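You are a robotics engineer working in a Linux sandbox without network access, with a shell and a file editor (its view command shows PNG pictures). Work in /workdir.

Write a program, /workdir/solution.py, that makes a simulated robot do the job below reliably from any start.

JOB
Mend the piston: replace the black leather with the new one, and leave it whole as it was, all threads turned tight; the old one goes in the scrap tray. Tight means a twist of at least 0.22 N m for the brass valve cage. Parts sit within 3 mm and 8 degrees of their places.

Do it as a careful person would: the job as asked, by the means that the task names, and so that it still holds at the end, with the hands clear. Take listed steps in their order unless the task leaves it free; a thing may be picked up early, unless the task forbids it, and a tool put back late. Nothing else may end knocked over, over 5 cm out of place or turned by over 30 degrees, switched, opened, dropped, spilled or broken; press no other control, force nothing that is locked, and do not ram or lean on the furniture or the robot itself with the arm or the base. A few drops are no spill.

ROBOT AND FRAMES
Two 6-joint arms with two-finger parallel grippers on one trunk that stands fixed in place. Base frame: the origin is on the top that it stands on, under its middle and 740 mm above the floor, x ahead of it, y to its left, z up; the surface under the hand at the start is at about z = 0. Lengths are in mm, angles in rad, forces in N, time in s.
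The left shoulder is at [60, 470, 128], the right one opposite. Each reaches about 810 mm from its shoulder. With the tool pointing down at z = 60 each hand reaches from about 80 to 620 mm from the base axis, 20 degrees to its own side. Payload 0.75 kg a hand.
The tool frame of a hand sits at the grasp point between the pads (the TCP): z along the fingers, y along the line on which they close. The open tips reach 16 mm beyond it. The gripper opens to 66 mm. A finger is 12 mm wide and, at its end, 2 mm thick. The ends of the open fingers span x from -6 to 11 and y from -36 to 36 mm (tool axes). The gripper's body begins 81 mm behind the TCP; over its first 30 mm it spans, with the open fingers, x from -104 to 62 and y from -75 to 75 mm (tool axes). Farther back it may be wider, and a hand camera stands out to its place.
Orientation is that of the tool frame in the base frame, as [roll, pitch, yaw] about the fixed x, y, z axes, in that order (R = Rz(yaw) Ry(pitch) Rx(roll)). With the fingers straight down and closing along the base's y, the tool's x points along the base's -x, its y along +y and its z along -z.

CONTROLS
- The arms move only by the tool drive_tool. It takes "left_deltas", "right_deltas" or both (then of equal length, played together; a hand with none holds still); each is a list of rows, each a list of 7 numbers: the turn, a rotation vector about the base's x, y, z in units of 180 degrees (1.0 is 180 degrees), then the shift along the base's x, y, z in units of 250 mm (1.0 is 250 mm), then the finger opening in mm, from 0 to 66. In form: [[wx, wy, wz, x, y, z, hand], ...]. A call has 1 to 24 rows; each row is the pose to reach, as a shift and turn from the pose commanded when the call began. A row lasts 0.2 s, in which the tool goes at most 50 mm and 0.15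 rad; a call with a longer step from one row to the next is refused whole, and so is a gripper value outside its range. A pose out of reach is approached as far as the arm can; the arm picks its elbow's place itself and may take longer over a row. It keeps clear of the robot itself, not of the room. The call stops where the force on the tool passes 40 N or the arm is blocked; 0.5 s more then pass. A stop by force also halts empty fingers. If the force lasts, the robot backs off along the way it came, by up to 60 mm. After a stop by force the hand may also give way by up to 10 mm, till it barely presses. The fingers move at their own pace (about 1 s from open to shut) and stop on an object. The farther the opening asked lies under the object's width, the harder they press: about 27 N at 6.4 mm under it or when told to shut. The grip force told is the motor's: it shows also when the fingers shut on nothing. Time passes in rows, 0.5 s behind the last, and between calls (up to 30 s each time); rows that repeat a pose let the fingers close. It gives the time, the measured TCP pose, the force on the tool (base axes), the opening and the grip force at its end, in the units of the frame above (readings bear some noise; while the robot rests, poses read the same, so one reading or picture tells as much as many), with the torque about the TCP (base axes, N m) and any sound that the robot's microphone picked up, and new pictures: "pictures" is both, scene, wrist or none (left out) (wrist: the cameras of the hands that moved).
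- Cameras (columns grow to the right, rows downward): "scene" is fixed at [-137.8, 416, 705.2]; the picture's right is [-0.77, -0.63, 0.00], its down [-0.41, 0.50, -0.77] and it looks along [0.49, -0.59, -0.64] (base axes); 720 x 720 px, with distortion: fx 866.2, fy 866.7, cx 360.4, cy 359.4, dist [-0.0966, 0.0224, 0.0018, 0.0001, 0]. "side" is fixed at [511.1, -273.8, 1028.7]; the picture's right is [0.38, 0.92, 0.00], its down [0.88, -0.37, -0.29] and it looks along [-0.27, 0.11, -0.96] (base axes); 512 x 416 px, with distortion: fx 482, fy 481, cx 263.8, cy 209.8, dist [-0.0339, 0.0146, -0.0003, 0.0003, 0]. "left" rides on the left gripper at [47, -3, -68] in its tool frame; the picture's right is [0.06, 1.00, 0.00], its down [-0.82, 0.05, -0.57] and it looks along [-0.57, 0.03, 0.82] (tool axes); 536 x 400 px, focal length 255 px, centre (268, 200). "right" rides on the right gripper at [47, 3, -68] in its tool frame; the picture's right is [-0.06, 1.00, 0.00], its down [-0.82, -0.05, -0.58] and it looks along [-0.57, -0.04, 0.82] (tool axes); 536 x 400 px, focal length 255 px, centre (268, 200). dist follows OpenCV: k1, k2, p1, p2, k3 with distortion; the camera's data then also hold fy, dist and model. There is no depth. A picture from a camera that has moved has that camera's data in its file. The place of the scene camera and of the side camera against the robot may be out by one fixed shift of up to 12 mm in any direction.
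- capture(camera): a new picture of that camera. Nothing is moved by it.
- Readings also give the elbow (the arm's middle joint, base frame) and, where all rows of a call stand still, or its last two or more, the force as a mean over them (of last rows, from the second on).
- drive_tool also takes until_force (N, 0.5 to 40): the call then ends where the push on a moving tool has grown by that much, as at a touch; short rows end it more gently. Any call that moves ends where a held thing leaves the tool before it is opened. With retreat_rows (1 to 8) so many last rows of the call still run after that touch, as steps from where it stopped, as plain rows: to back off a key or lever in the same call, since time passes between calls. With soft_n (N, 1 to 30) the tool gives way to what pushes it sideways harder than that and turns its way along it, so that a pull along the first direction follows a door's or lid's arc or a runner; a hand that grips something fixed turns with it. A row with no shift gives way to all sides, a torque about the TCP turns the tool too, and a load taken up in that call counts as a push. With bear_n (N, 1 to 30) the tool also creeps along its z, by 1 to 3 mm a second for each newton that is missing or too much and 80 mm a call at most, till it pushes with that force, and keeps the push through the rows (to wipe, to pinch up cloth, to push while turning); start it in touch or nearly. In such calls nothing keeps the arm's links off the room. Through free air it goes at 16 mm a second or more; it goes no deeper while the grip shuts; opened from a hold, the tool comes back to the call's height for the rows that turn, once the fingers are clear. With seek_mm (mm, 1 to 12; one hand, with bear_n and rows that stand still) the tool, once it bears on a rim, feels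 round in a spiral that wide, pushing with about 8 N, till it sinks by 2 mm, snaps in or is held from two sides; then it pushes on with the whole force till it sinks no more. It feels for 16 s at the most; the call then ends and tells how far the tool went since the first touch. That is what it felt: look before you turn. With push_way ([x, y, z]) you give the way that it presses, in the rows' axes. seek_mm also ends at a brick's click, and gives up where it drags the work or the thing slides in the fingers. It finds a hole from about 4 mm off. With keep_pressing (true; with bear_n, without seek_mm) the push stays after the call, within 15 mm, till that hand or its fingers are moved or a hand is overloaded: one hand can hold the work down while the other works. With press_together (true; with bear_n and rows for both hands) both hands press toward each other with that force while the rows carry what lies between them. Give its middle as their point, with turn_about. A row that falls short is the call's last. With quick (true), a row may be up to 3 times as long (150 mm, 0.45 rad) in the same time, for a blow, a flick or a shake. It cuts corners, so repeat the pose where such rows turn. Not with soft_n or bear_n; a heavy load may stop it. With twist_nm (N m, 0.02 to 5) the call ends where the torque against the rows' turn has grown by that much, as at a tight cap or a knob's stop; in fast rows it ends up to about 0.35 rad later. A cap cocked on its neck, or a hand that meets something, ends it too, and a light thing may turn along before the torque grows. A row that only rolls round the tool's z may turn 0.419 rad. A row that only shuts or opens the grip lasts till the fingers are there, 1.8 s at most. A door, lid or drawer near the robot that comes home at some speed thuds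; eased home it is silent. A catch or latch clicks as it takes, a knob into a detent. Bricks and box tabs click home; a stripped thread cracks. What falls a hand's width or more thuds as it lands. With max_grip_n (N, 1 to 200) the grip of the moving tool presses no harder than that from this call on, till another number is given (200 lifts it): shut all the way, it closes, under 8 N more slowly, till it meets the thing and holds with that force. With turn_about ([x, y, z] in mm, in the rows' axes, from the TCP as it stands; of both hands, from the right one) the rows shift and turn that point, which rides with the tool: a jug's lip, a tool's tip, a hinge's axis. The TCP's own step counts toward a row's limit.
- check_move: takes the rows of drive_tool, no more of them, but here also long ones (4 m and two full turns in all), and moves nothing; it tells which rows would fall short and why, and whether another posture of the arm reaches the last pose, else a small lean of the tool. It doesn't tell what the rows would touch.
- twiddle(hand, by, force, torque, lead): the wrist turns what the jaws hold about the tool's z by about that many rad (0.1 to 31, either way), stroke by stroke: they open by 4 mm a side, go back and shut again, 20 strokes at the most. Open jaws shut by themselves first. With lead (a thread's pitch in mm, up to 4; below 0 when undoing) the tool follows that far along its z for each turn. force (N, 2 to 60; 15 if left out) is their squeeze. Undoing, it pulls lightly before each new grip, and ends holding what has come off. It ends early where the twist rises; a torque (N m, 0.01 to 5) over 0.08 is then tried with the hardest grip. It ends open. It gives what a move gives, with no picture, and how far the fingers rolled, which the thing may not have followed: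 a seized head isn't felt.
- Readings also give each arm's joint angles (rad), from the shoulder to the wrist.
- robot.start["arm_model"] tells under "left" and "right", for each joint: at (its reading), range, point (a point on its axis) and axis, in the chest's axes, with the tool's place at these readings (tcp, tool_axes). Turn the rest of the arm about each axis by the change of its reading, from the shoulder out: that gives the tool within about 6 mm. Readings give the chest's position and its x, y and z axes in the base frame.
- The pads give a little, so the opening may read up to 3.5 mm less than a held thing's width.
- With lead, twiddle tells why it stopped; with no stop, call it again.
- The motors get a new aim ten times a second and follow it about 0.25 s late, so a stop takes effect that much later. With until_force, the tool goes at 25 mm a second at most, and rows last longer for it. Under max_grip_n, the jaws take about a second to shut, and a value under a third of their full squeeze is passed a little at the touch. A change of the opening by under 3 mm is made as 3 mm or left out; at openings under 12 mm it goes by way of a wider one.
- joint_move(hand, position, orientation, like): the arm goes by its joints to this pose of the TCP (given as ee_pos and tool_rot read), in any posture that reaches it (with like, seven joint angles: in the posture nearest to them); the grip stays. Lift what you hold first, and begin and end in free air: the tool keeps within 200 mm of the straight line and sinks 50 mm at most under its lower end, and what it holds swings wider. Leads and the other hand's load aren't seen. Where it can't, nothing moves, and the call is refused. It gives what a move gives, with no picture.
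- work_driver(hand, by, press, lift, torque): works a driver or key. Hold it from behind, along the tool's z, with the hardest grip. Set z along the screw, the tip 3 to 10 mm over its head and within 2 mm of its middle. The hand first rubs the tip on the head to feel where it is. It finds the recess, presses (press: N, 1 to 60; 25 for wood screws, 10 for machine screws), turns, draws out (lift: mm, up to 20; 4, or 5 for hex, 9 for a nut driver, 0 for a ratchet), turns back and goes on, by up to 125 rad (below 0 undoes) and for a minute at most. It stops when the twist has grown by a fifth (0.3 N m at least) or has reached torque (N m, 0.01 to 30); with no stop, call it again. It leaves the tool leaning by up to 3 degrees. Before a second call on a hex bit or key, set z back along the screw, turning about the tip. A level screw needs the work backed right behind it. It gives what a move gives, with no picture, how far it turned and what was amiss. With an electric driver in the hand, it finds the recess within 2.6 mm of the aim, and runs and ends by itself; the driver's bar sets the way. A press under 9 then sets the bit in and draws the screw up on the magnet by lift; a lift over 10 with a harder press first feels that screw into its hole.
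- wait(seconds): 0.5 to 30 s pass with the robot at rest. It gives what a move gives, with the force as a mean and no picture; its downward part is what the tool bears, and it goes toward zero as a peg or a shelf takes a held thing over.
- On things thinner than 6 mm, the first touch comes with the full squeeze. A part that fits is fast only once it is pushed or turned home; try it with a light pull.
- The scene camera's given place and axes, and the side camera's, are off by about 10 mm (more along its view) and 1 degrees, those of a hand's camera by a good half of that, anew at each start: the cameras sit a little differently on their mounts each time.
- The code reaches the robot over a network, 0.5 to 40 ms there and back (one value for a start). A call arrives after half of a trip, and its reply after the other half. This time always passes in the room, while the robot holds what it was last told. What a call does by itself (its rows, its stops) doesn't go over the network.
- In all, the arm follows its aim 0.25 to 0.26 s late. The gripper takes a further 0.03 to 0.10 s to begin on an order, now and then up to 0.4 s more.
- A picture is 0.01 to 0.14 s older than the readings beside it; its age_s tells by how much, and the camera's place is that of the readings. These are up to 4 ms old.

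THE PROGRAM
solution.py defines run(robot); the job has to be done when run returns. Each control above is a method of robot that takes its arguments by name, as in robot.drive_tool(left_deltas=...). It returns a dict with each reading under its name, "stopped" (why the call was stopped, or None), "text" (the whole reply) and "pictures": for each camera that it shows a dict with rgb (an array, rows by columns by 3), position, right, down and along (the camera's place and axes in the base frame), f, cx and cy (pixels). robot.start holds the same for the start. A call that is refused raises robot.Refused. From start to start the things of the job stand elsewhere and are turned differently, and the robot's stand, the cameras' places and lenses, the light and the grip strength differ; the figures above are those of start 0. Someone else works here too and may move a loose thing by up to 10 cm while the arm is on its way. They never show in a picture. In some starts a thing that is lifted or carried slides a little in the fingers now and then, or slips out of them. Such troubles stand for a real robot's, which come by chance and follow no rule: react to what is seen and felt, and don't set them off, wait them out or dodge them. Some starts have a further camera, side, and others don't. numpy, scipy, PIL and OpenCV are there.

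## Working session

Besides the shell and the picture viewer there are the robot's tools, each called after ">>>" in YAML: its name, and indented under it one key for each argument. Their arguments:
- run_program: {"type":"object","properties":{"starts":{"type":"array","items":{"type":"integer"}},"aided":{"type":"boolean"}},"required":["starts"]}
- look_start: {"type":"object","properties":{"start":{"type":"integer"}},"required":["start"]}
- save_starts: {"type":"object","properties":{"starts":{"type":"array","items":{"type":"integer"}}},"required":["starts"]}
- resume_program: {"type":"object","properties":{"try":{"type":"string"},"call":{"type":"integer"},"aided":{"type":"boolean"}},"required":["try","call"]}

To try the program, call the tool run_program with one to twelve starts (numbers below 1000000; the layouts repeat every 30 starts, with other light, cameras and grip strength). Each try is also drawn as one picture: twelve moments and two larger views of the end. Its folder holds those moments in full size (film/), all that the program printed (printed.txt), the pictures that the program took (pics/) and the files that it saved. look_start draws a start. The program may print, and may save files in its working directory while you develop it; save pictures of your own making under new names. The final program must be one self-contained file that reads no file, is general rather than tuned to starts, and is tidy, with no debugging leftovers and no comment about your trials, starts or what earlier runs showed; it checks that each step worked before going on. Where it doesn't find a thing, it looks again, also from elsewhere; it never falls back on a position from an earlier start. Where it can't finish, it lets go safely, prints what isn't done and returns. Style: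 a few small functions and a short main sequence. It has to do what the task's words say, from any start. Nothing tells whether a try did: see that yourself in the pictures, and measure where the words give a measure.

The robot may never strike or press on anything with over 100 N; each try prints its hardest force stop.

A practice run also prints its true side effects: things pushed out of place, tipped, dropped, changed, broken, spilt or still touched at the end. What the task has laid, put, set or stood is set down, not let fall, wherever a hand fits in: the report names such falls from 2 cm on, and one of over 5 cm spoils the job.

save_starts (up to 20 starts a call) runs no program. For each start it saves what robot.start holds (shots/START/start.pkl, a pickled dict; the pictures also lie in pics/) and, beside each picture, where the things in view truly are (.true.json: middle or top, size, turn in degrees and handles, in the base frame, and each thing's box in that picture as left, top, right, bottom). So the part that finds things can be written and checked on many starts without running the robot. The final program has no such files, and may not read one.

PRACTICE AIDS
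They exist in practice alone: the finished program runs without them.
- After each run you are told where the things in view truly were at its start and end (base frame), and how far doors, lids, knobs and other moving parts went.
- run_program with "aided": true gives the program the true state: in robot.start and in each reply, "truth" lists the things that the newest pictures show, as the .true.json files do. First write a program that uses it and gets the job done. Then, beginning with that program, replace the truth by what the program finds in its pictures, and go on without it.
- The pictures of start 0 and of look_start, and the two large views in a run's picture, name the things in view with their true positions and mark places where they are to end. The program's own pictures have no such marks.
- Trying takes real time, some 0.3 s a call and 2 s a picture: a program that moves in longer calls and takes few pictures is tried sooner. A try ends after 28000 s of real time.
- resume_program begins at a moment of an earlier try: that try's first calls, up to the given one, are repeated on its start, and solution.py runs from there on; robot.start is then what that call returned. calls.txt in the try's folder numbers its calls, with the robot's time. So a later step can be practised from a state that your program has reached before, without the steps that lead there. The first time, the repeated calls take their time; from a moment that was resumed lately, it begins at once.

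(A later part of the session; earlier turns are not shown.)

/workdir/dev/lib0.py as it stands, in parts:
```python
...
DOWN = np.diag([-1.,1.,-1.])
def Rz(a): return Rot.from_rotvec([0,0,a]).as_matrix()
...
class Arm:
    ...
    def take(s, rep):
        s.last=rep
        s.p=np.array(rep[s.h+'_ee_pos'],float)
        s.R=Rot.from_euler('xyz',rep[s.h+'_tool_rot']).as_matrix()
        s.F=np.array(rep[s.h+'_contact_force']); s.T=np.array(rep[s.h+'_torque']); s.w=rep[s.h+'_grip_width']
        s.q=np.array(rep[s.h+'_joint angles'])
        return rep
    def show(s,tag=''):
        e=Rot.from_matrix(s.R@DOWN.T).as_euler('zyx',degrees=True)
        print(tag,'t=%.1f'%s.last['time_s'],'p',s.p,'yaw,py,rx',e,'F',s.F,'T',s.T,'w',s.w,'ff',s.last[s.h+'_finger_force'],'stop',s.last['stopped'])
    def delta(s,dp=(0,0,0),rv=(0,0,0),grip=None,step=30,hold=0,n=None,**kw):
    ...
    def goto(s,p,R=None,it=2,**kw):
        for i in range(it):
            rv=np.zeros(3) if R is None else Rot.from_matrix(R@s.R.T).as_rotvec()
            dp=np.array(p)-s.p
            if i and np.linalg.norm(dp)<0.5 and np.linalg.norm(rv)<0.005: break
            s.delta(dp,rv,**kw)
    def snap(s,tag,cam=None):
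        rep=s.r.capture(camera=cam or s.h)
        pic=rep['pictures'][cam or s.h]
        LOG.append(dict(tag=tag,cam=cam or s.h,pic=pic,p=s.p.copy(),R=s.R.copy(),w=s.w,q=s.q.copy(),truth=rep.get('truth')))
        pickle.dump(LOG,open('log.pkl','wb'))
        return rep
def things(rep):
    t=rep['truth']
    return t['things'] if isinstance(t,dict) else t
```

>>> run_program:
  starts: [0]
  aided: true

```text
start 0: the program ran to its end; ended at 58 s after 76 calls; force stops 0; side effects: none; picture: runs/003_start0/film.png
truly, at the start (base frame, mm): piston body middle [295.0, -120.0, 61.0], turned -90.0 degrees; new leather middle [154.0, -170.0, 9.0], turned 58.0 degrees; brass spacer ring middle [295.0, -120.0, 55.0], turned -90.0 degrees; new leather middle [295.0, -120.0, 77.0], turned -90.0 degrees; brass poppet middle [295.0, -120.0, 109.0], turned -90.0 degrees; brass valve cage middle [295.0, -120.0, 116.0], turned -90.0 degrees; black leather middle [295.0, -120.0, 47.0], turned -90.0 degrees; scrap tray top [352.0, 121.0, 4.0], turned -7.0 degrees; scrap tray middle [352.0, 121.0, 15.0], turned -97.0 degrees; piston leaflet middle [536.0, -428.0, 133.0], turned -95.0 degrees
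truly, at the end (base frame, mm): piston body middle [295.0, -120.0, 61.0], turned -90.0 degrees; new leather middle [154.0, -170.0, 9.0], turned 58.0 degrees; brass spacer ring middle [295.0, -120.0, 55.0], turned -90.0 degrees; new leather middle [295.0, -120.0, 77.0], turned -90.0 degrees; brass poppet middle [295.0, -120.0, 109.0], turned -90.0 degrees; brass valve cage middle [295.0, -120.0, 116.0], turned -90.0 degrees; black leather middle [295.0, -120.0, 47.0], turned -90.0 degrees; scrap tray top [352.0, 121.0, 4.0], turned -7.0 degrees; scrap tray middle [352.0, 121.0, 15.0], turned -97.0 degrees; piston leaflet middle [536.0, -428.0, 133.0], turned -95.0 degrees
0.25  0.09  0.01] w 66.0 ff 0.0 stop None
dy t=45.0 p [ 293.1 -119.8  208. ] yaw,py,rx [-0.32  0.4  -0.38] F [5.  6.8 0.7] T [-0.03  0.02  0.03] w 66.0 ff 0.0 stop None
dy t=45.7 p [ 292.5 -119.6  208.1] yaw,py,rx [-0.32  0.4  -0.38] F [ 1.1  0.2 -3.3] T [ 0.08 -0.1   0.03] w 66.0 ff 0.1 stop None
dy t=46.4 p [ 292.2 -119.2  208.5] yaw,py,rx [-0.32  0.29 -0.32] F [-3.7 -6.6 -6.2] T [ 0.12 -0.08  0.02] w 66.0 ff 0.0 stop None
dy t=47.1 p [ 292.4 -118.6  209.5] yaw,py,rx [-0.32  0.29 -0.2 ] F [-4.1 -7.4 -5.7] T [ 0.2  -0.13  0.02] w 66.0 ff 0.1 stop None
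dy t=47.8 p [ 292.4 -118.3  209.8] yaw,py,rx [-0.26  0.17 -0.09] F [-0.2 -1.  -1.1] T [-0.08 -0.01  0.04] w 66.0 ff 0.1 stop None
dy t=48.5 p [ 292.4 -118.3  209.9] yaw,py,rx [-0.26  0.17 -0.09] F [-0.8 -0.7 -2.3] T [-0.1   0.    0.02] w 66.0 ff 0.0 stop None
dy t=49.2 p [ 292.4 -118.3  210. ] yaw,py,rx [-0.26  0.17 -0.09] F [2.9 6.3 2. ] T [-0.16  0.02 -0.03] w 66.0 ff 0.1 stop None
dy t=50.0 p [ 292.4 -118.3  210. ] yaw,py,rx [-0.26  0.17 -0.09] F [ 5.9 11.6  4.8] T [-0.23  0.16 -0.02] w 66.0 ff 0.1 stop None
dy t=50.7 p [ 292.4 -118.4  210. ] yaw,py,rx [-0.26  0.17 -0.09] F [ 6.8 10.   4.3] T [-0.23  0.08 -0.02] w 66.0 ff 0.1 stop None
dz t=51.4 p [ 292.2 -118.7  209.6] yaw,py,rx [-0.26  0.17 -0.09] F [ 8.3 12.5  4.5] T [-0.11  0.04  0.  ] w 66.0 ff 0.0 stop None
dz t=52.1 p [ 292.1 -118.8  209.6] yaw,py,rx [-0.26  0.17 -0.21] F [4.  7.9 0.5] T [ 0.1  -0.08 -0.03] w 66.0 ff 0.1 stop None
dz t=52.8 p [ 291.9 -119.1  209.7] yaw,py,rx [-0.26  0.29 -0.2 ] F [ 1.9  6.2 -1.5] T [ 0.25 -0.15  0.01] w 66.0 ff 0.0 stop None
dz t=53.5 p [ 291.6 -119.8  209.7] yaw,py,rx [-0.26  0.4  -0.43] F [ 2.5  3.8 -2.4] T [ 0.22 -0.21 -0.06] w 66.0 ff 0.1 stop None
dz t=54.3 p [ 291.  -120.4  210.3] yaw,py,rx [-0.31  0.52 -0.6 ] F [ 0.6  0.7 -4.9] T [ 0.23 -0.14 -0.02] w 66.0 ff 0.1 stop None
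dz t=55.0 p [ 291.  -120.4  210.5] yaw,py,rx [-0.32  0.52 -0.49] F [ 0.7  1.4 -4.5] T [ 0.21 -0.21 -0.03] w 66.0 ff 0.2 stop None
dz t=55.7 p [ 291.1 -120.5  210.7] yaw,py,rx [-0.32  0.52 -0.49] F [ 2.1  5.2 -1.8] T [-0.16  0.07 -0.05] w 66.0 ff 0.1 stop None
dz t=56.4 p [ 291.4 -120.3  210.8] yaw,py,rx [-0.26  0.4  -0.38] F [3.5 6.4 0.3] T [-0.24  0.12  0.  ] w 66.0 ff 0.1 stop None
dz t=57.1 p [ 292.2 -119.2  210.4] yaw,py,rx [-0.32  0.17 -0.09] F [ 7.7 12.   3.8] T [-0.24  0.14 -0.03] w 66.0 ff 0.0 stop None
dz t=57.8 p [ 292.2 -119.3  210.4] yaw,py,rx [-0.32  0.17 -0.09] F [ 7.5 10.9  4.5] T [-0.23  0.1   0.01] w 66.0 ff 0.2 stop None
```

```bash
cd /workdir; ls -R runs/003_start0 | head -60; cut -c1-700 runs/003_start0/printed.txt | head -110; head -5 runs/003_start0/calls.txt
```

```text
runs/003_start0:
calls.txt
film
film.png
log.pkl
pics
printed.txt
solution.py

runs/003_start0/film:
00_0s.png
01_6s.png
02_11s.png
03_16s.png
04_22s.png
05_30s.png
06_36s.png
07_41s.png
08_46s.png
09_51s.png
10_56s.png
11_58s.png

runs/003_start0/pics:
000_left.json
000_left.png
000_right.json
000_right.png
000_scene.json
000_scene.png
000_side.json
000_side.png
004_right.json
004_right.png
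009_right.json
009_right.png
013_right.json
013_right.png
017_right.json
017_right.png
025_right.json
025_right.png
029_right.json
029_right.png
034_right.json
034_right.png
038_right.json
038_right.png
043_right.json
043_right.png
045_right.json
045_right.png
047_right.json
047_right.png
049_right.json
049_right.png
052_right.json
052_right.png
/workdir/runs/003_start0 ['.link', 'solution.py', 'printed.txt', 'pics']
[{'name': 'piston body', 'centre': [295.0, -120.0, 61.0], 'size': [52.0, 52.0, 90.0], 'yaw': -90.0, 'tilt': 0, 'foot_top_z': [16.0, 106.0]}, {'name': 'new leather', 'centre': [154.0, -170.0, 9.0], 'size': [56.0, 56.0, 18.0], 'yaw': 58.0, 'tilt': 0, 'foot_top_z': [0.0, 18.0]}, {'name': 'brass spacer ring', 'centre': [295.0, -120.0, 55.0], 'size': [45.0, 45.0, 26.0], 'yaw': -90.0, 'tilt': 0, 'foot_top_z': [42.0, 68.0]}, {'name': 'new leather', 'centre': [295.0, -120.0, 77.0], 'size': [56.0, 56.0, 18.0], 'yaw': -90.0, 'tilt': 0, 'foot_top_z': [68.0, 86.0]}, {'name': 'brass poppet', 'centre': [295.0, -120.0, 109.0], 'size': [25.0, 25.0, 36.0], 'yaw': -90.0, 'tilt': 0, 'foot_top_z': [91.0, 128.0]
start t=0.0 p [ 307.2 -283.8  307.6] yaw,py,rx [ 0.21  0.63 -0.38] F [ 0.3 -0.2  0.2] T [ 0.02  0.03 -0.02] w 66.0 ff 0.1 stop None
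z300 t=1.8 p [ 294.3 -119.9  298.7] yaw,py,rx [ 0.09 -0.   -0.32] F [ -8.3 -12.5  -9.1] T [ 0.23 -0.08  0.07] w 66.0 ff 0.0 stop None
z300 t=2.5 p [ 294.8 -119.5  300.5] yaw,py,rx [ 0.09 -0.   -0.32] F [ -8.9 -12.8 -10.4] T [ 0.27 -0.08  0.08] w 66.0 ff 0.1 stop None
z300 t=3.2 p [ 295.9 -117.8  298.8] yaw,py,rx [-0.09 -0.23 -0.02] F [6.  9.1 8.6] T [-0.22  0.1   0.04] w 66.0 ff 0.0 stop None
z240 t=4.1 p [ 294.6 -119.5  234.3] yaw,py,rx [-0.09  0.34 -0.61] F [ 8.4 13.3  5. ] T [-0.21  0.01  0.01] w 66.0 ff 0.0 stop None
z240 t=4.8 p [ 294.7 -121.   238.1] yaw,py,rx [-0.21  0.23  0.03] F [6.2 8.8 1.3] T [-0.23  0.09 -0.03] w 66.0 ff 0.0 stop None
z240 t=5.5 p [ 294.6 -121.3  238.7] yaw,py,rx [-0.21  0.23  0.03] F [ 0.6  1.5 -5.1] T [ 0.2  -0.21 -0.01] w 66.0 ff 0.1 stop None
z200 t=6.5 p [ 295.1 -120.   203.4] yaw,py,rx [0.32 0.12 0.09] F [ 9.  14.   4.1] T [-0.19  0.17 -0.03] w 66.0 ff 0.0 stop None
z200 t=7.2 p [ 296.5 -120.7  199.9] yaw,py,rx [ 0.32 -0.4   0.03] F [ 8.1 13.1  4. ] T [-0.16  0.22  0.02] w 66.0 ff 0.0 stop None
z200 t=7.9 p [ 295.1 -119.8  199.9] yaw,py,rx [-0.09 -0.11  0.21] F [ 8.4 10.6  2.4] T [-0.14 -0.06  0.06] w 66.0 ff 0.1 stop None
z180 t=8.6 p [ 294.7 -120.   183.1] yaw,py,rx [-0.2  -0.23  0.38] F [6.4 8.6 4.4] T [-0.18  0.13 -0.02] w 66.0 ff 0.1 stop None
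z180 t=9.3 p [ 294.4 -119.9  182.6] yaw,py,rx [-0.09 -0.29  0.32] F [3.8 5.8 4.2] T [-0.1   0.16 -0.01] w 66.0 ff 0.0 stop None
z180 t=10.1 p [ 294.6 -120.2  182.6] yaw,py,rx [-0.2  -0.12  0.43] F [1.5 4.9 3.8] T [-0.16  0.04 -0.02] w 66.0 ff 0.1 stop None
dict_keys(['stopped', 'text', 'taken', 'truth', 'pictures'])
taken
time_s: 10.1
left_ee_pos: [285.6, 38.7, 252.6]
left_tool_rot: [3.124, -0.007, 3.136]
left_contact_force: [-0.2, -1.0, -0.8]
left_torque: [-0.02, 0.08, -0.05]
left_grip_width: 66.0
left_finger_force: 0.1
left_joint angles: [1.089, 0.55, 0.0, 0.682, -0.002, 1.929, 1.082]
left_elbow: [156.1, 286.1, 353.0]
right_ee_pos: [294.6, -120.2, 182.6]
right_tool_rot: [3.134, 0.002, 3.138]
right_contact_force: [1.5, 4.9, 3.8]
right_torque: [-0.16, 0.04, -0.02]
right_grip_width: 66.0
right_finger_force: 0.1
right_joint angles: [0.979, 0.211, 0.0, 1.449, 0.002, 1.477, 0.981]
right_elbow: [128.1, -368.9, 409.0]
right joints allow a turn about the tool's z of: [2.094, -4.014]
chest position: [0.1, 0.1, 127.9]
chest axes: [[1.0, 0.0, 0.0], [0.0, 1.0, 0.0], [0.0, 0.0, 1.0]]
yaw-90 t=15.9 p [ 296.  -119.6  207.3] yaw,py,rx [-90.39   0.27  -0.28] F [ 8.4 13.6  4.2] T [-0.29  0.05  0.  ] w 66.0 ff 0.0 stop None
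[0.98 0.22 0.   1.35 0.   1.58 2.56]
yaw-45 t=19.2 p [ 295.1 -119.2  209.7] yaw,py,rx [-44.9    0.02   0.15] F [5.6 9.5 1.6] T [-0.15  0.18 -0.02] w 66.0 ff 0.1 stop None
[0.98 0.21 0.   1.35 0.   1.57 1.76]
yaw45 t=23.7 p [ 296.1 -119.5  210.8] yaw,py,rx [45.13 -0.31  0.02] F [0.6 1.3 4.2] T [ 0.1   0.07 -0.02] w 66.0 ff 0.0 stop None
[ 0.98  0.21  0.    1.35 -0.    1.57  0.19]
yaw90 t=26.8 p [ 309.5 -130.6  207.9] yaw,py,rx [87.3  -0.06 -0.63] F [  5.9 -21.3  -7. ] T [ 1.11  1.12 -1.14] w 66.0 ff 0.0 stop None
[ 0.94  0.22  0.    1.36 -0.01  1.58 -0.58]
yaw0 t=31.2 p [ 294.1 -118.2  206.7] yaw,py,rx [-0.32  0.23 -0.32] F [ 8.9 13.1  4.6] T [-0.26  0.09 -0.03] w 66.0 ff 0.1 stop None
[0.98 0.22 0.   1.36 0.   1.57 0.99]
g t=32.1 p [ 293.9 -118.5  206.7] yaw,py,rx [-0.32  0.23 -0.32] F [5.1 8.7 0.1] T [ 0.18 -0.17  0.  ] w 49.9 ff 0.0 stop None
g t=33.3 p [ 293.8 -118.6  206.8] yaw,py,rx [-0.32  0.23 -0.32] F [ 6.2 10.2  2.3] T [ 0.   -0.04 -0.02] w 29.9 ff 0.1 stop None
g t=34.4 p [ 293.7 -118.7  206.8] yaw,py,rx [-0.32  0.23 -0.32] F [ 6.3 11.   1.4] T [ 0.05 -0.09  0.  ] w 0.0 ff 21.2 stop None
g t=36.3 p [ 293.3 -118.5  206.6] yaw,py,rx [-0.32  0.35 -0.32] F [-0.4 -1.   0.7] T [-0.09 -0.03 -0.01] w 66.0 ff 0.1 stop None
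dx t=37.1 p [ 293.7 -119.3  206.9] yaw,py,rx [-0.32  0.35 -0.32] F [ 3.5  6.4 -1.6] T [ 0.21 -0.17 -0.03] w 66.0 ff 0.1 stop None
dx t=37.8 p [ 293.7 -119.4  207. ] yaw,py,rx [-0.32  0.35 -0.32] F [ 3.9  6.9 -0.5] T [ 0.19 -0.18 -0.01] w 66.0 ff 0.0 stop None
dx t=38.5 p [ 294.5 -120.4  207.1] yaw,py,rx [-0.32  0.4  -0.38] F [-0.5 -0.6 -4.8] T [ 0.17 -0.19 -0.01] w 66.0 ff 0.0 stop None
dx t=39.2 p [ 295.7 -121.1  207.4] yaw,py,rx [-0.32  0.4  -0.38] F [ 0.1  1.3 -4. ] T [ 0.19 -0.17 -0.02] w 66.0 ff 0.1 stop None
dx t=40.0 p [ 296.3 -121.5  208. ] yaw,py,rx [-0.32  0.4  -0.38] F [-3.  -2.8 -5.4] T [ 0.1  -0.15 -0.01] w 66.0 ff 0.1 stop None
dx t=40.7 p [ 296.4 -121.6  208.2] yaw,py,rx [-0.32  0.4  -0.38] F [-1.5 -0.7 -3. ] T [ 0.03 -0.1   0.02] w 66.0 ff 0.0 stop None
dx t=41.4 p [ 296.4 -121.5  208.3] yaw,py,rx [-0.32  0.4  -0.38] F [ 2.   1.8 -2.1] T [ 0.06 -0.09  0.04] w 66.0 ff 0.0 stop None
dx t=42.1 p [ 296.3 -121.5  208.4] yaw,py,rx [-0.32  0.4  -0.32] F [4.2 6.6 0. ] T [-0.02 -0.05  0.06] w 66.0 ff 0.0 stop None
dx t=42.8 p [ 294.9 -120.7  208.4] yaw,py,rx [-0.32  0.4  -0.32] F [6.  9.7 2.5] T [-0.09  0.01  0.04] w 66.0 ff 0.1 stop None
dx t=43.5 p [ 294.6 -120.6  208.4] yaw,py,rx [-0.32  0.4  -0.32] F [ 7.9 10.7  3.6] T [-0.11  0.02 -0.01] w 66.0 ff 0.1 stop None
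dy t=44.2 p [ 293.2 -119.8  208. ] yaw,py,rx [-0.32  0.4  -0.38] F [ 6.9 10.9  5. ] T [-0.25  0.09  0.01] w 66.0 ff 0.0 stop None
dy t=45.0 p [ 293.1 -119.8  208. ] yaw,py,rx [-0.32  0.4  -0.38] F [5.  6.8 0.7] T [-0.03  0.02  0.03] w 66.0 ff 0.0 stop None
dy t=45.7 p [ 292.5 -119.6  208.1] yaw,py,rx [-0.32  0.4  -0.38] F [ 1.1  0.2 -3.3] T [ 0.08 -0.1   0.03] w 66.0 ff 0.1 stop None
dy t=46.4 p [ 292.2 -119.2  208.5] yaw,py,rx [-0.32  0.29 -0.32] F [-3.7 -6.6 -6.2] T [ 0.12 -0.08  0.02] w 66.0 ff 0.0 stop None
dy t=47.1 p [ 292.4 -118.6  209.5] yaw,py,rx [-0.32  0.29 -0.2 ] F [-4.1 -7.4 -5.7] T [ 0.2  -0.13  0.02] w 66.0 ff 0.1 stop None
dy t=47.8 p [ 292.4 -118.3  209.8] yaw,py,rx [-0.26  0.17 -0.09] F [-0.2 -1.  -1.1] T [-0.08 -0.01  0.04] w 66.0 ff 0.1 stop None
dy t=48.5 p [ 292.4 -118.3  209.9] yaw,py,rx [-0.26  0.17 -0.09] F [-0.8 -0.7 -2.3] T [-0.1   0.    0.02] w 66.0 ff 0.0 stop None
dy t=49.2 p [ 292.4 -118.3  210. ] yaw,py,rx [-0.26  0.17 -0.09] F [2.9 6.3 2. ] T [-0.16  0.02 -0.03] w 66.0 ff 0.1 stop None
dy t=50.0 p [ 292.4 -118.3  210. ] yaw,py,rx [-0.26  0.17 -0.09] F [ 5.9 11.6  4.8] T [-0.23  0.16 -0.02] w 66.0 ff 0.1 stop None
dy t=50.7 p [ 292.4 -118.4  210. ] yaw,py,rx [-0.26  0.17 -0.09] F [ 6.8 10.   4.3] T [-0.23  0.08 -0.02] w 66.0 ff 0.1 stop None
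dz t=51.4 p [ 292.2 -118.7  209.6] yaw,py,rx [-0.26  0.17 -0.09] F [ 8.3 12.5  4.5] T [-0.11  0.04  0.  ] w 66.0 ff 0.0 stop None
dz t=52.1 p [ 292.1 -118.8  209.6] yaw,py,rx [-0.26  0.17 -0.21] F [4.  7.9 0.5] T [ 0.1  -0.08 -0.03] w 66.0 ff 0.1 stop None
dz t=52.8 p [ 291.9 -119.1  209.7] yaw,py,rx [-0.26  0.29 -0.2 ] F [ 1.9  6.2 -1.5] T [ 0.25 -0.15  0.01] w 66.0 ff 0.0 stop None
dz t=53.5 p [ 291.6 -119.8  209.7] yaw,py,rx [-0.26  0.4  -0.43] F [ 2.5  3.8 -2.4] T [ 0.22 -0.21 -0.06] w 66.0 ff 0.1 stop None
dz t=54.3 p [ 291.  -120.4  210.3] yaw,py,rx [-0.31  0.52 -0.6 ] F [ 0.6  0.7 -4.9] T [ 0.23 -0.14 -0.02] w 66.0 ff 0.1 stop None
dz t=55.0 p [ 291.  -120.4  210.5] yaw,py,rx [-0.32  0.52 -0.49] F [ 0.7  1.4 -4.5] T [ 0.21 -0.21 -0.03] w 66.0 ff 0.2 stop None
dz t=55.7 p [ 291.1 -120.5  210.7] yaw,py,rx [-0.32  0.52 -0.49] F [ 2.1  5.2 -1.8] T [-0.16  0.07 -0.05] w 66.0 ff 0.1 stop None
dz t=56.4 p [ 291.4 -120.3  210.8] yaw,py,rx [-0.26  0.4  -0.38] F [3.5 6.4 0.3] T [-0.24  0.12  0.  ] w 66.0 ff 0.1 stop None
dz t=57.1 p [ 292.2 -119.2  210.4] yaw,py,rx [-0.32  0.17 -0.09] F [ 7.7 12.   3.8] T [-0.24  0.14 -0.03] w 66.0 ff 0.0 stop None
dz t=57.8 p [ 292.2 -119.3  210.4] yaw,py,rx [-0.32  0.17 -0.09] F [ 7.5 10.9  4.5] T [-0.23  0.1   0.01] w 66.0 ff 0.2 stop None
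1 1.8 s drive_tool
2 2.5 s drive_tool
3 3.2 s drive_tool
4 3.2 s capture
5 4.1 s drive_tool
```

```bash
cd /workdir; cat > dev/sheet.py <<'EOF'
import sys,glob
from PIL import Image, ImageDraw
def sheet(files,out,cols=3,scale=1.0,crop=None):
    ims=[]
    for f in files:
        im=Image.open(f).convert('RGB')
        if crop: im=im.crop(crop)
        im=im.resize((int(im.width*scale),int(im.height*scale)),Image.LANCZOS)
        ImageDraw.Draw(im).text((3,3),f.split('/')[-1],fill=(255,255,0)); ims.append(im)
    w=max(i.width for i in ims);h=max(i.height for i in ims)
    W=Image.new('RGB',(w*cols,h*((len(ims)+cols-1)//cols)))
    for i,im in enumerate(ims): W.paste(im,((i%cols)*w,(i//cols)*h))
    W.save(out)
if __name__=='__main__':
    sheet(sys.argv[4:],sys.argv[1],int(sys.argv[2]),float(sys.argv[3]))
EOF
python3 dev/sheet.py pics/s.png 3 1 $(ls runs/003_start0/pics/*_right.png | tail -n +2 | head -12)
```

```text
(no output)
```

View /workdir/pics/s.png

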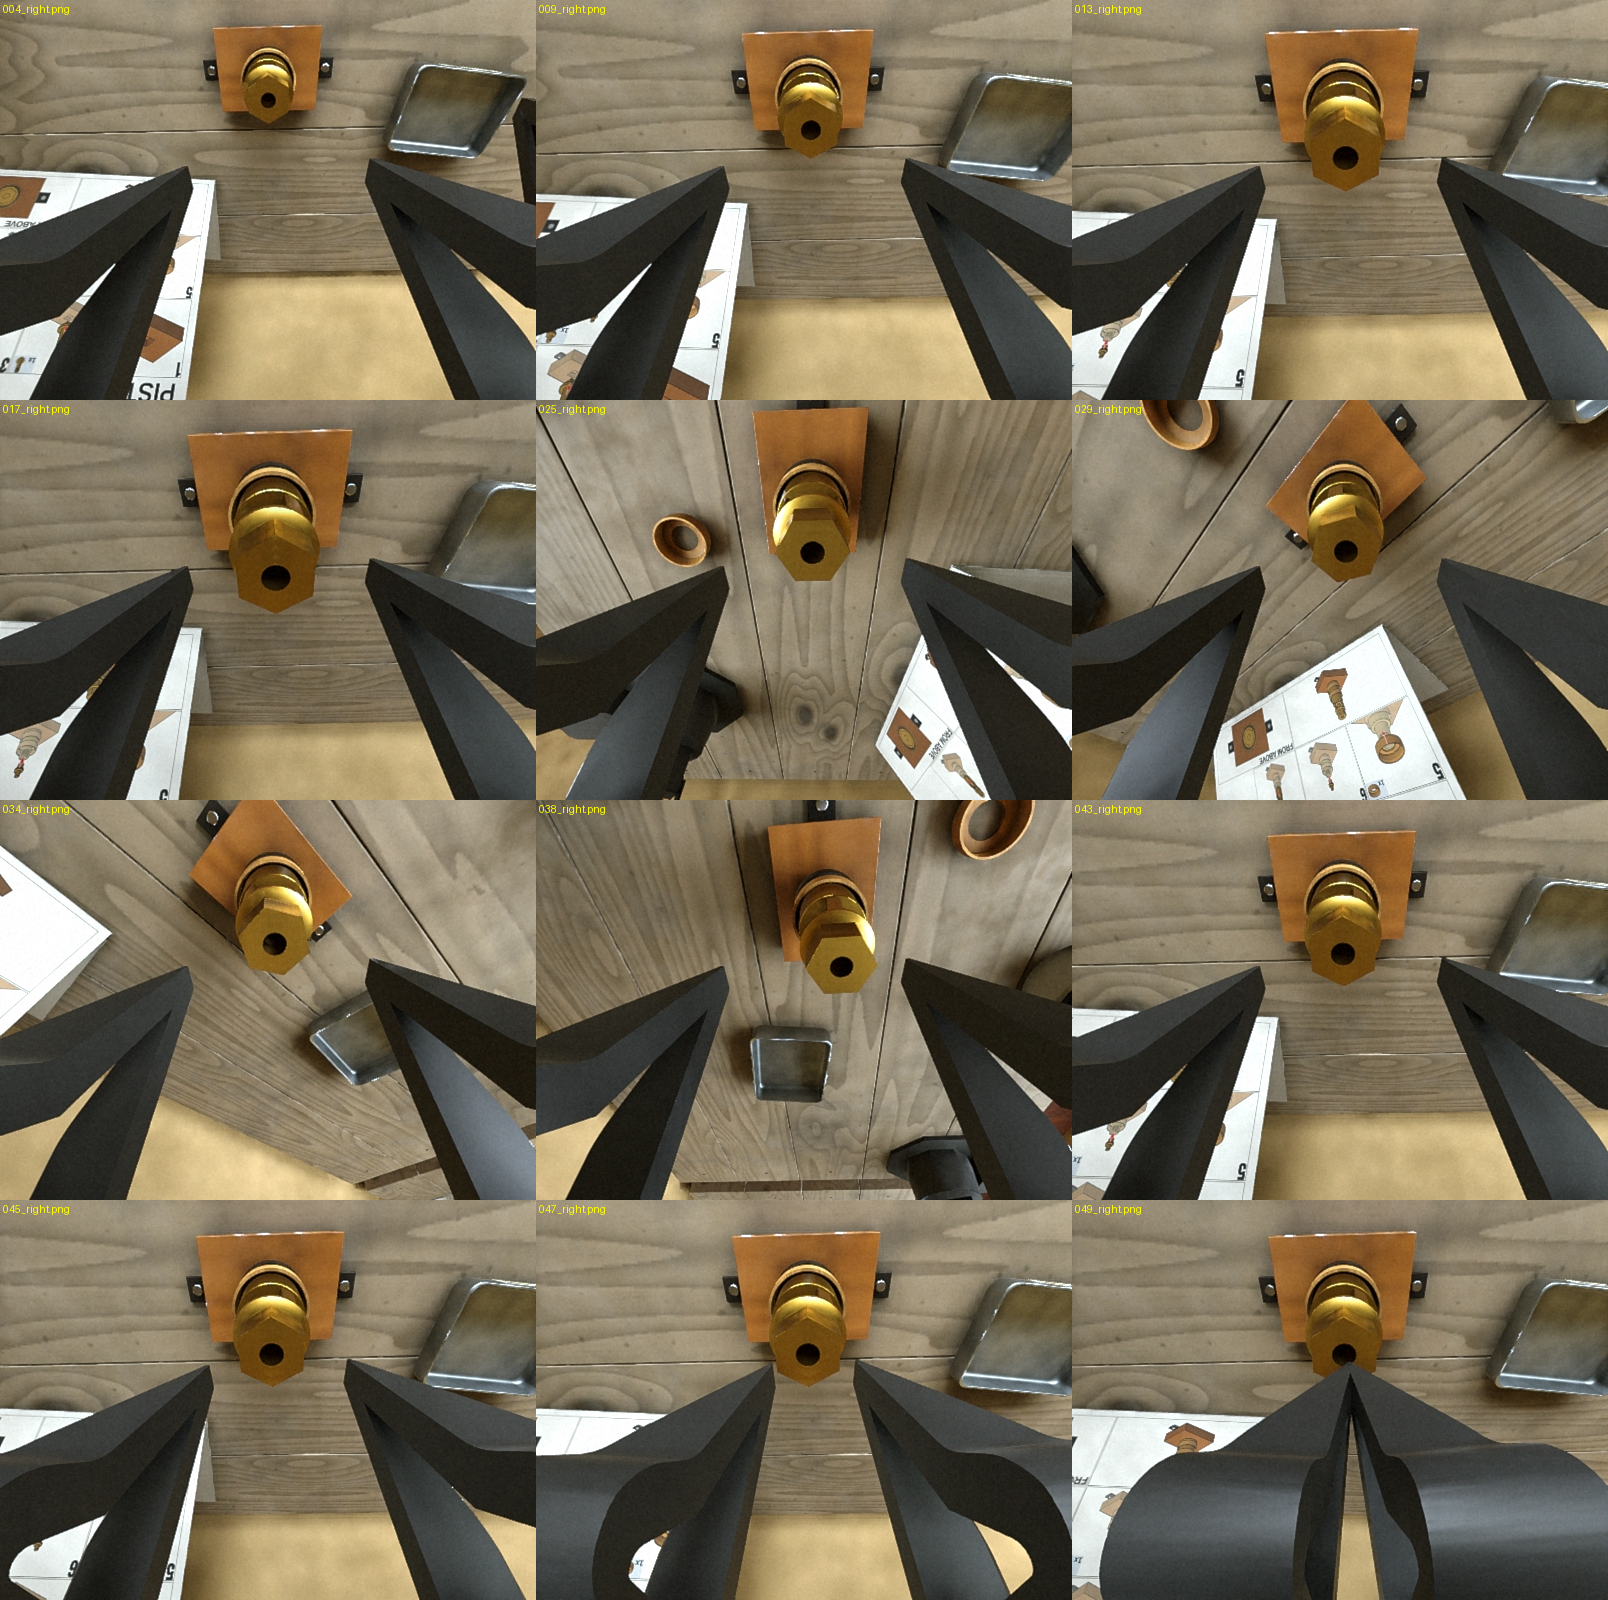

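View /workdir/runs/003_start0/film.png

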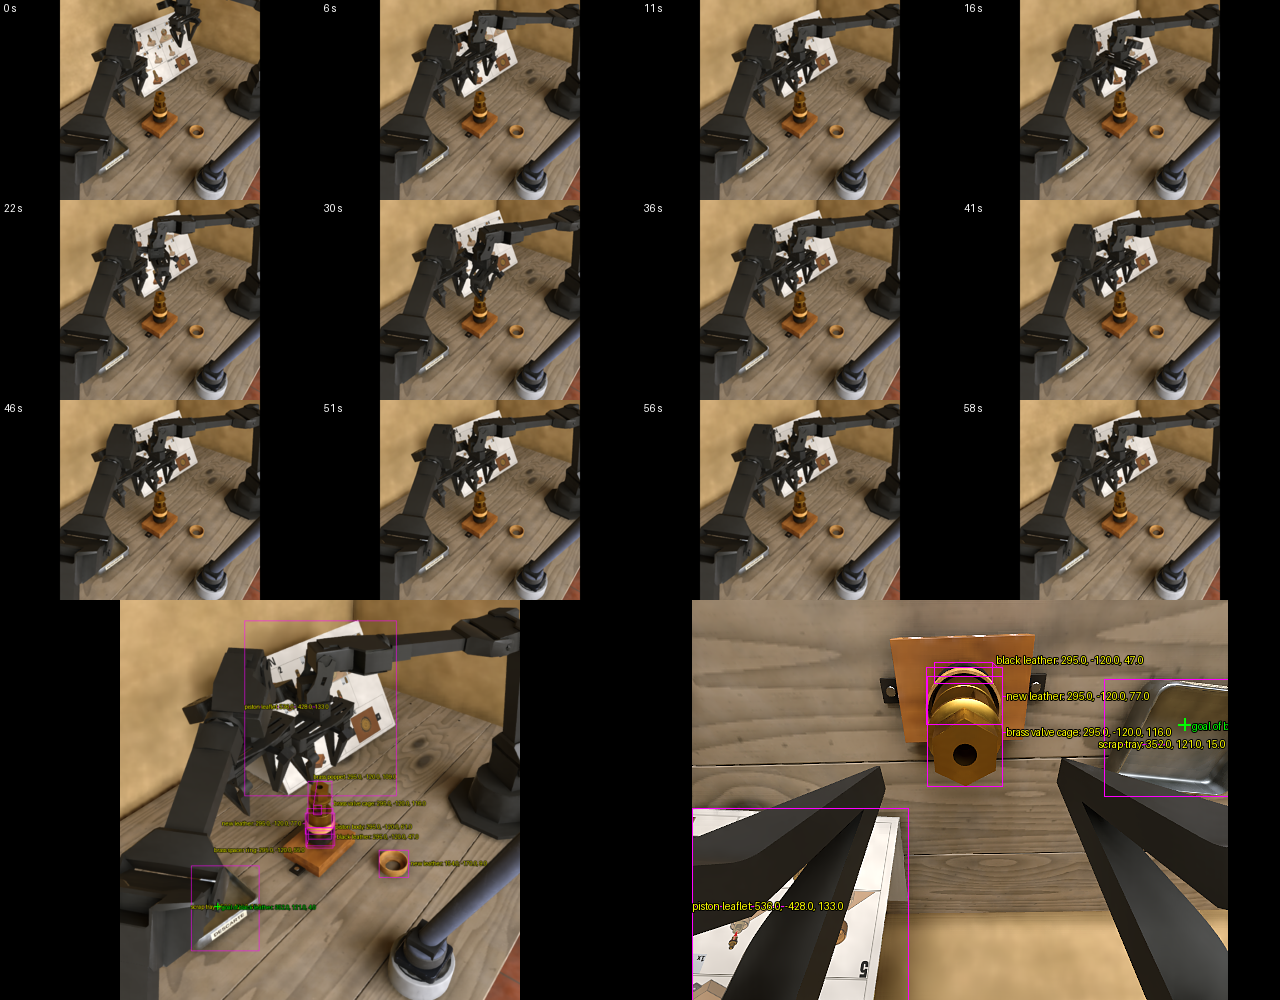

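```bash
cd /workdir; cat > dev/e2.py <<'EOF'
def pt(rep):
    for t in things(rep):
        if 'centre' in t and 'leaflet' not in t['name'] and 'tray' not in t['name']: print('     ',t['name'],t['centre'],t['yaw'],t['tilt'])
def run(robot):
    a=Arm(robot,'right'); l=Arm(robot,'left')
    P=np.array([t['centre'] for t in things(robot.start) if t['name']=='piston body'][0])
    l.goto([300,400,260],DOWN,it=1)
    a.goto([P[0],P[1],260],DOWN,it=1)
    a.goto([P[0],P[1],200],DOWN,it=2)
    a.snap('above')
    a.goto([P[0],P[1],154],DOWN,it=3); a.show('at cage')
    a.snap('at cage')
    a.delta(grip=0,max_grip_n=15); a.show('grip'); a.snap('grip')
    for i in range(6):
        rep=a.take(robot.twiddle(hand='right',by=-6.28,force=25,lead=-2.0)); a.show('tw'); print(rep['text'][:600].split('left_ee')[0], [k for k in rep.keys() if not k.startswith(('left','right'))])
        pt(a.snap('tw%d'%i))
        if a.last['right_finger_force']>3: break
    print(rep['text'])
EOF
cat dev/lib0.py dev/e2.py > solution.py
```

```text
(no output)
```

>>> run_program:
  starts: [0]
  aided: true

```text
start 0: the program ran to its end; ended at 105 s after 17 calls; force stops 0; side effects: none; picture: runs/004_start0/film.png
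truly, at the start (base frame, mm): piston body middle [295.0, -120.0, 61.0], turned -90.0 degrees; new leather middle [154.0, -170.0, 9.0], turned 58.0 degrees; brass spacer ring middle [295.0, -120.0, 55.0], turned -90.0 degrees; new leather middle [295.0, -120.0, 77.0], turned -90.0 degrees; brass poppet middle [295.0, -120.0, 109.0], turned -90.0 degrees; brass valve cage middle [295.0, -120.0, 116.0], turned -90.0 degrees; black leather middle [295.0, -120.0, 47.0], turned -90.0 degrees; scrap tray top [352.0, 121.0, 4.0], turned -7.0 degrees; scrap tray middle [352.0, 121.0, 15.0], turned -97.0 degrees; piston leaflet middle [536.0, -428.0, 133.0], turned -95.0 degrees
truly, at the end (base frame, mm): piston body middle [295.0, -120.0, 61.0], turned -88.0 degrees; new leather middle [154.0, -170.0, 9.0], turned 58.0 degrees; brass spacer ring middle [295.0, -120.0, 55.0], turned -88.0 degrees; new leather middle [295.0, -120.0, 77.0], turned -88.0 degrees; brass poppet middle [295.0, -120.0, 109.0], turned -88.0 degrees; brass valve cage middle [295.0, -120.0, 120.0], turned -169.0 degrees; black leather middle [295.0, -120.0, 47.0], turned -88.0 degrees; scrap tray top [352.0, 121.0, 4.0], turned -7.0 degrees; scrap tray middle [352.0, 121.0, 15.0], turned -97.0 degrees; piston leaflet middle [536.0, -428.0, 133.0], turned -95.0 degrees
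      new leather [154.0, -170.0, 9.0] 58.0 0
      brass spacer ring [295.0, -120.0, 55.0] -88.0 0
      new leather [295.0, -120.0, 77.0] -88.0 0
      brass poppet [295.0, -120.0, 109.0] -88.0 0
      brass valve cage [295.0, -120.0, 118.0] -91.0 0
      black leather [295.0, -120.0, 47.0] -88.0 0
tw t=102.6 p [ 296.2 -120.   183.3] yaw,py,rx [171.18   0.12  -1.52] F [-3.7 -4.3 -5.7] T [ 0.22 -0.19  0.02] w 66.0 ff 0.1 stop the force on the tool changed by as much as was asked; the commanded pose is now the measured one
time_s: 102.6
 ['stopped', 'text', 'time_s', 'chest position', 'chest axes', 'fingers rolled', 'strokes', 'truth', 'pictures']
      piston body [295.0, -120.0, 61.0] -88.0 0
      new leather [154.0, -170.0, 9.0] 58.0 0
      brass spacer ring [295.0, -120.0, 55.0] -88.0 0
      new leather [295.0, -120.0, 77.0] -88.0 0
      brass poppet [295.0, -120.0, 109.0] -88.0 0
      brass valve cage [295.0, -120.0, 120.0] -169.0 0
      black leather [295.0, -120.0, 47.0] -88.0 0
tw t=105.2 p [ 296.2 -119.9  183.8] yaw,py,rx [171.23   0.04  -1.42] F [ 0.5  1.3 -2.1] T [0.07 0.   0.  ] w 0.0 ff 21.1 stop the jaws are shut, and hold nothing
time_s: 105.2
 ['stopped', 'text', 'time_s', 'chest position', 'chest axes', 'fingers rolled', 'strokes', 'truth', 'pictures']
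      piston body [295.0, -120.0, 61.0] -88.0 0
      new leather [154.0, -170.0, 9.0] 58.0 0
      brass spacer ring [295.0, -120.0, 55.0] -88.0 0
      new leather [295.0, -120.0, 77.0] -88.0 0
      brass poppet [295.0, -120.0, 109.0] -88.0 0
      brass valve cage [295.0, -120.0, 120.0] -169.0 0
      black leather [295.0, -120.0, 47.0] -88.0 0
time_s: 105.2
left_ee_pos: [299.1, 400.4, 265.6]
left_tool_rot: [-3.128, -0.002, -3.14]
left_contact_force: [0.2, 0.3, -0.4]
left_mean force: [-0.09, 0.08, -0.08]
left_torque: [0.02, -0.01, -0.02]
left_grip_width: 66.0
left_finger_force: 0.0
left_joint angles: [0.272, -0.358, 0.0, 1.81, 0.014, 1.688, 0.274]
left_elbow: [13.1, 483.0, 430.1]
right_ee_pos: [296.2, -119.9, 183.8]
right_tool_rot: [3.117, -0.003, -0.153]
right_contact_force: [0.5, 1.3, -2.1]
right_mean force: [0.48, 0.23, -2.15]
right_torque: [0.07, 0.0, 0.0]
right_grip_width: 0.0
right_finger_force: 21.1
right_joint angles: [0.984, 0.234, 0.0, 1.412, -0.014, 1.517, -2.004]
right_elbow: [131.0, -363.9, 405.9]
chest position: [0.1, 0.1, 127.9]
chest axes: [[1.0, 0.0, 0.0], [0.0, 1.0, 0.0], [0.0, 0.0, 1.0]]
fingers rolled: 0.0
strokes: 0
stopped: the jaws are shut, and hold nothing
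```

```bash
cd /workdir; grep -v '^      ' runs/004_start0/printed.txt | cut -c1-400 | head -24; grep cage runs/004_start0/printed.txt | grep -v tw; cat runs/004_start0/calls.txt;  python3 dev/sheet.py pics/s.png 3 1 $(ls runs/004_start0/pics/*_right.png | tail -n +2 | head -12)
```

```text
at cage t=9.1 p [ 295.  -121.   153.1] yaw,py,rx [0.09 0.11 0.09] F [-2.4 -2.9  0.3] T [ 0.13 -0.16 -0.02] w 66.0 ff 0.0 stop None
grip t=10.8 p [ 294.5 -121.3  151.2] yaw,py,rx [ 0.21  0.4  -0.32] F [0.7 0.2 2.7] T [-0.27  0.25  0.01] w 42.6 ff 12.8 stop None
tw t=39.8 p [ 296.7 -121.8  153.7] yaw,py,rx [-172.2     0.39   -0.55] F [2.9 2.6 2.2] T [-0.15  0.    0.01] w 66.0 ff 0.1 stop None
time_s: 39.8
 ['stopped', 'text', 'time_s', 'chest position', 'chest axes', 'fingers rolled', 'strokes', 'truth', 'pictures']
tw t=102.6 p [ 296.2 -120.   183.3] yaw,py,rx [171.18   0.12  -1.52] F [-3.7 -4.3 -5.7] T [ 0.22 -0.19  0.02] w 66.0 ff 0.1 stop the force on the tool changed by as much as was asked; the commanded pose is now the measured one
time_s: 102.6
 ['stopped', 'text', 'time_s', 'chest position', 'chest axes', 'fingers rolled', 'strokes', 'truth', 'pictures']
tw t=105.2 p [ 296.2 -119.9  183.8] yaw,py,rx [171.23   0.04  -1.42] F [ 0.5  1.3 -2.1] T [0.07 0.   0.  ] w 0.0 ff 21.1 stop the jaws are shut, and hold nothing
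time_s: 105.2
 ['stopped', 'text', 'time_s', 'chest position', 'chest axes', 'fingers rolled', 'strokes', 'truth', 'pictures']
time_s: 105.2
left_ee_pos: [299.1, 400.4, 265.6]
left_tool_rot: [-3.128, -0.002, -3.14]
left_contact_force: [0.2, 0.3, -0.4]
left_mean force: [-0.09, 0.08, -0.08]
left_torque: [0.02, -0.01, -0.02]
left_grip_width: 66.0
left_finger_force: 0.0
left_joint angles: [0.272, -0.358, 0.0, 1.81, 0.014, 1.688, 0.274]
left_elbow: [13.1, 483.0, 430.1]
right_ee_pos: [296.2, -119.9, 183.8]
right_tool_rot: [3.117, -0.003, -0.153]
right_contact_force: [0.5, 1.3, -2.1]
at cage t=9.1 p [ 295.  -121.   153.1] yaw,py,rx [0.09 0.11 0.09] F [-2.4 -2.9  0.3] T [ 0.13 -0.16 -0.02] w 66.0 ff 0.0 stop None
      brass valve cage [295.0, -120.0, 118.0] -91.0 0
      brass valve cage [295.0, -120.0, 120.0] -169.0 0
      brass valve cage [295.0, -120.0, 120.0] -169.0 0
1 3.1 s drive_tool
2 4.9 s drive_tool
3 5.8 s drive_tool
4 6.5 s drive_tool
5 6.5 s capture
6 7.4 s drive_tool
7 8.1 s drive_tool
8 9.1 s drive_tool
9 9.1 s capture
10 10.8 s drive_tool
11 10.8 s capture
12 39.8 s twiddle
13 39.8 s capture
14 102.6 s twiddle
15 102.6 s capture
16 105.2 s twiddle
17 105.2 s capture
```

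View /workdir/pics/s.png

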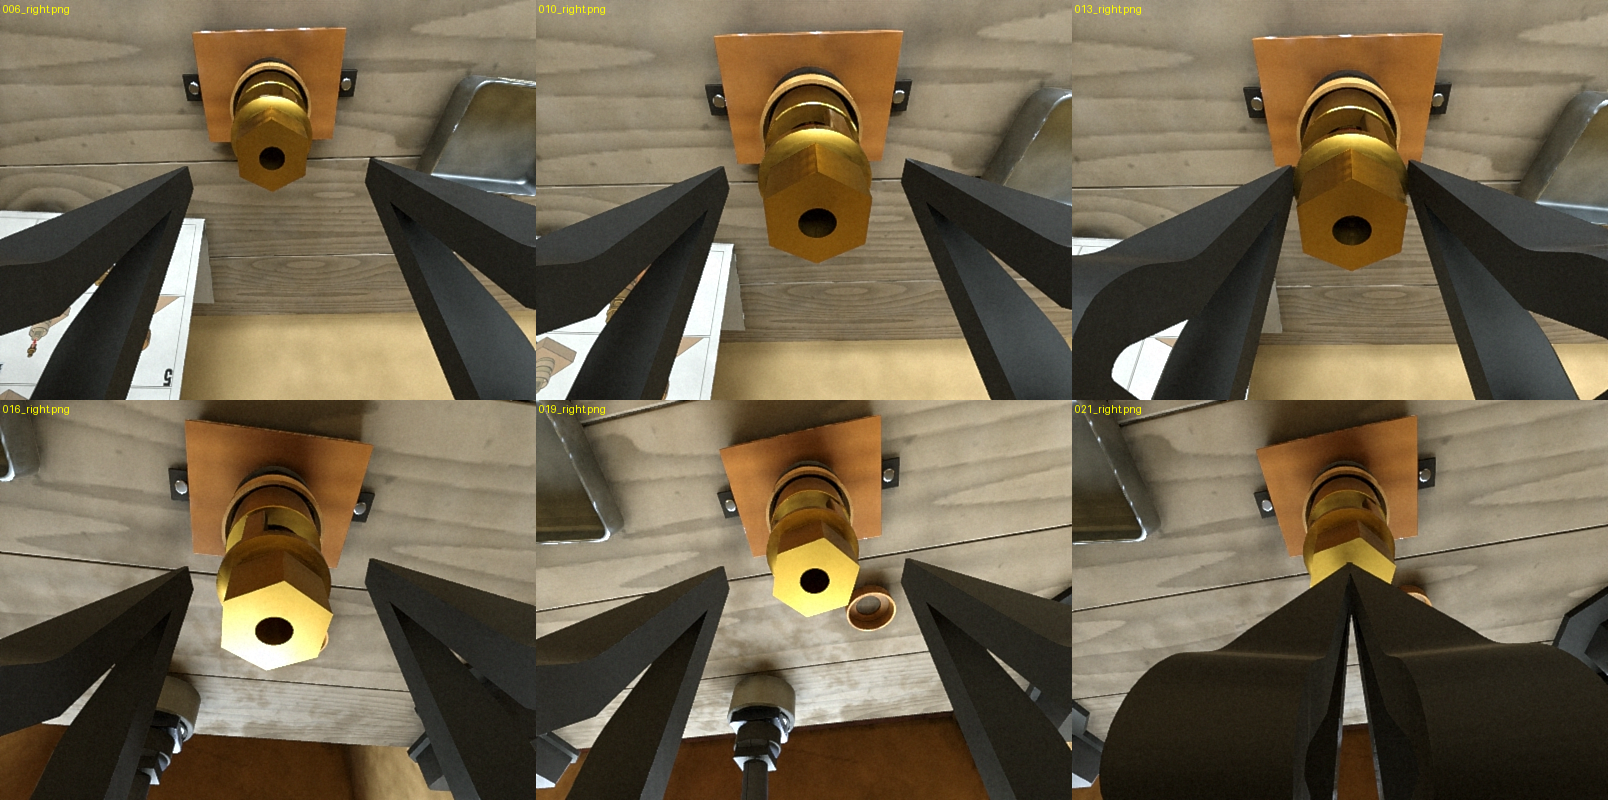

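```bash
cd /workdir; cat > dev/e3.py <<'EOF'
def pt(rep,names=None):
    for t in things(rep):
        if 'centre' in t and 'leaflet' not in t['name'] and 'tray' not in t['name'] and (names is None or any(n in t['name'] for n in names)): print('     ',t['name'],t['centre'],t['yaw'],t['tilt'],t['foot_top_z'])
def run(robot):
    a=Arm(robot,'right'); l=Arm(robot,'left')
    P=np.array([t['centre'] for t in things(robot.start) if t['name']=='piston body'][0])
    l.goto([300,400,260],DOWN,it=1)
    a.goto([P[0],P[1],260],DOWN,it=1)
    a.goto([P[0],P[1],200],Rz(np.radians(-60))@DOWN,it=2)
    z=162
    for i in range(7):
        a.goto([P[0],P[1]-0.5,z],Rz(np.radians(-60))@DOWN,it=3,grip=50); a.show('at cage')
        a.delta(grip=0,max_grip_n=200); a.show('grip'); 
        if i==0: a.snap('grip')
        for k in range(2):
            a.delta([0,0,0.5],[0,0,np.pi/2],n=12); a.show('turn')
        pt(a.snap('t%d'%i),['cage','body'])
        a.delta([0,0,6],n=3);a.show('pull')
        pt(a.snap('p%d'%i),['cage','body'])
        a.delta([0,0,-6],n=3);a.show('back')
        a.delta(grip=50)
        a.delta(rv=[0,0,-np.pi],n=9)
        z+=1
EOF
cat dev/lib0.py dev/e3.py > solution.py
```

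```text
(no output)
```

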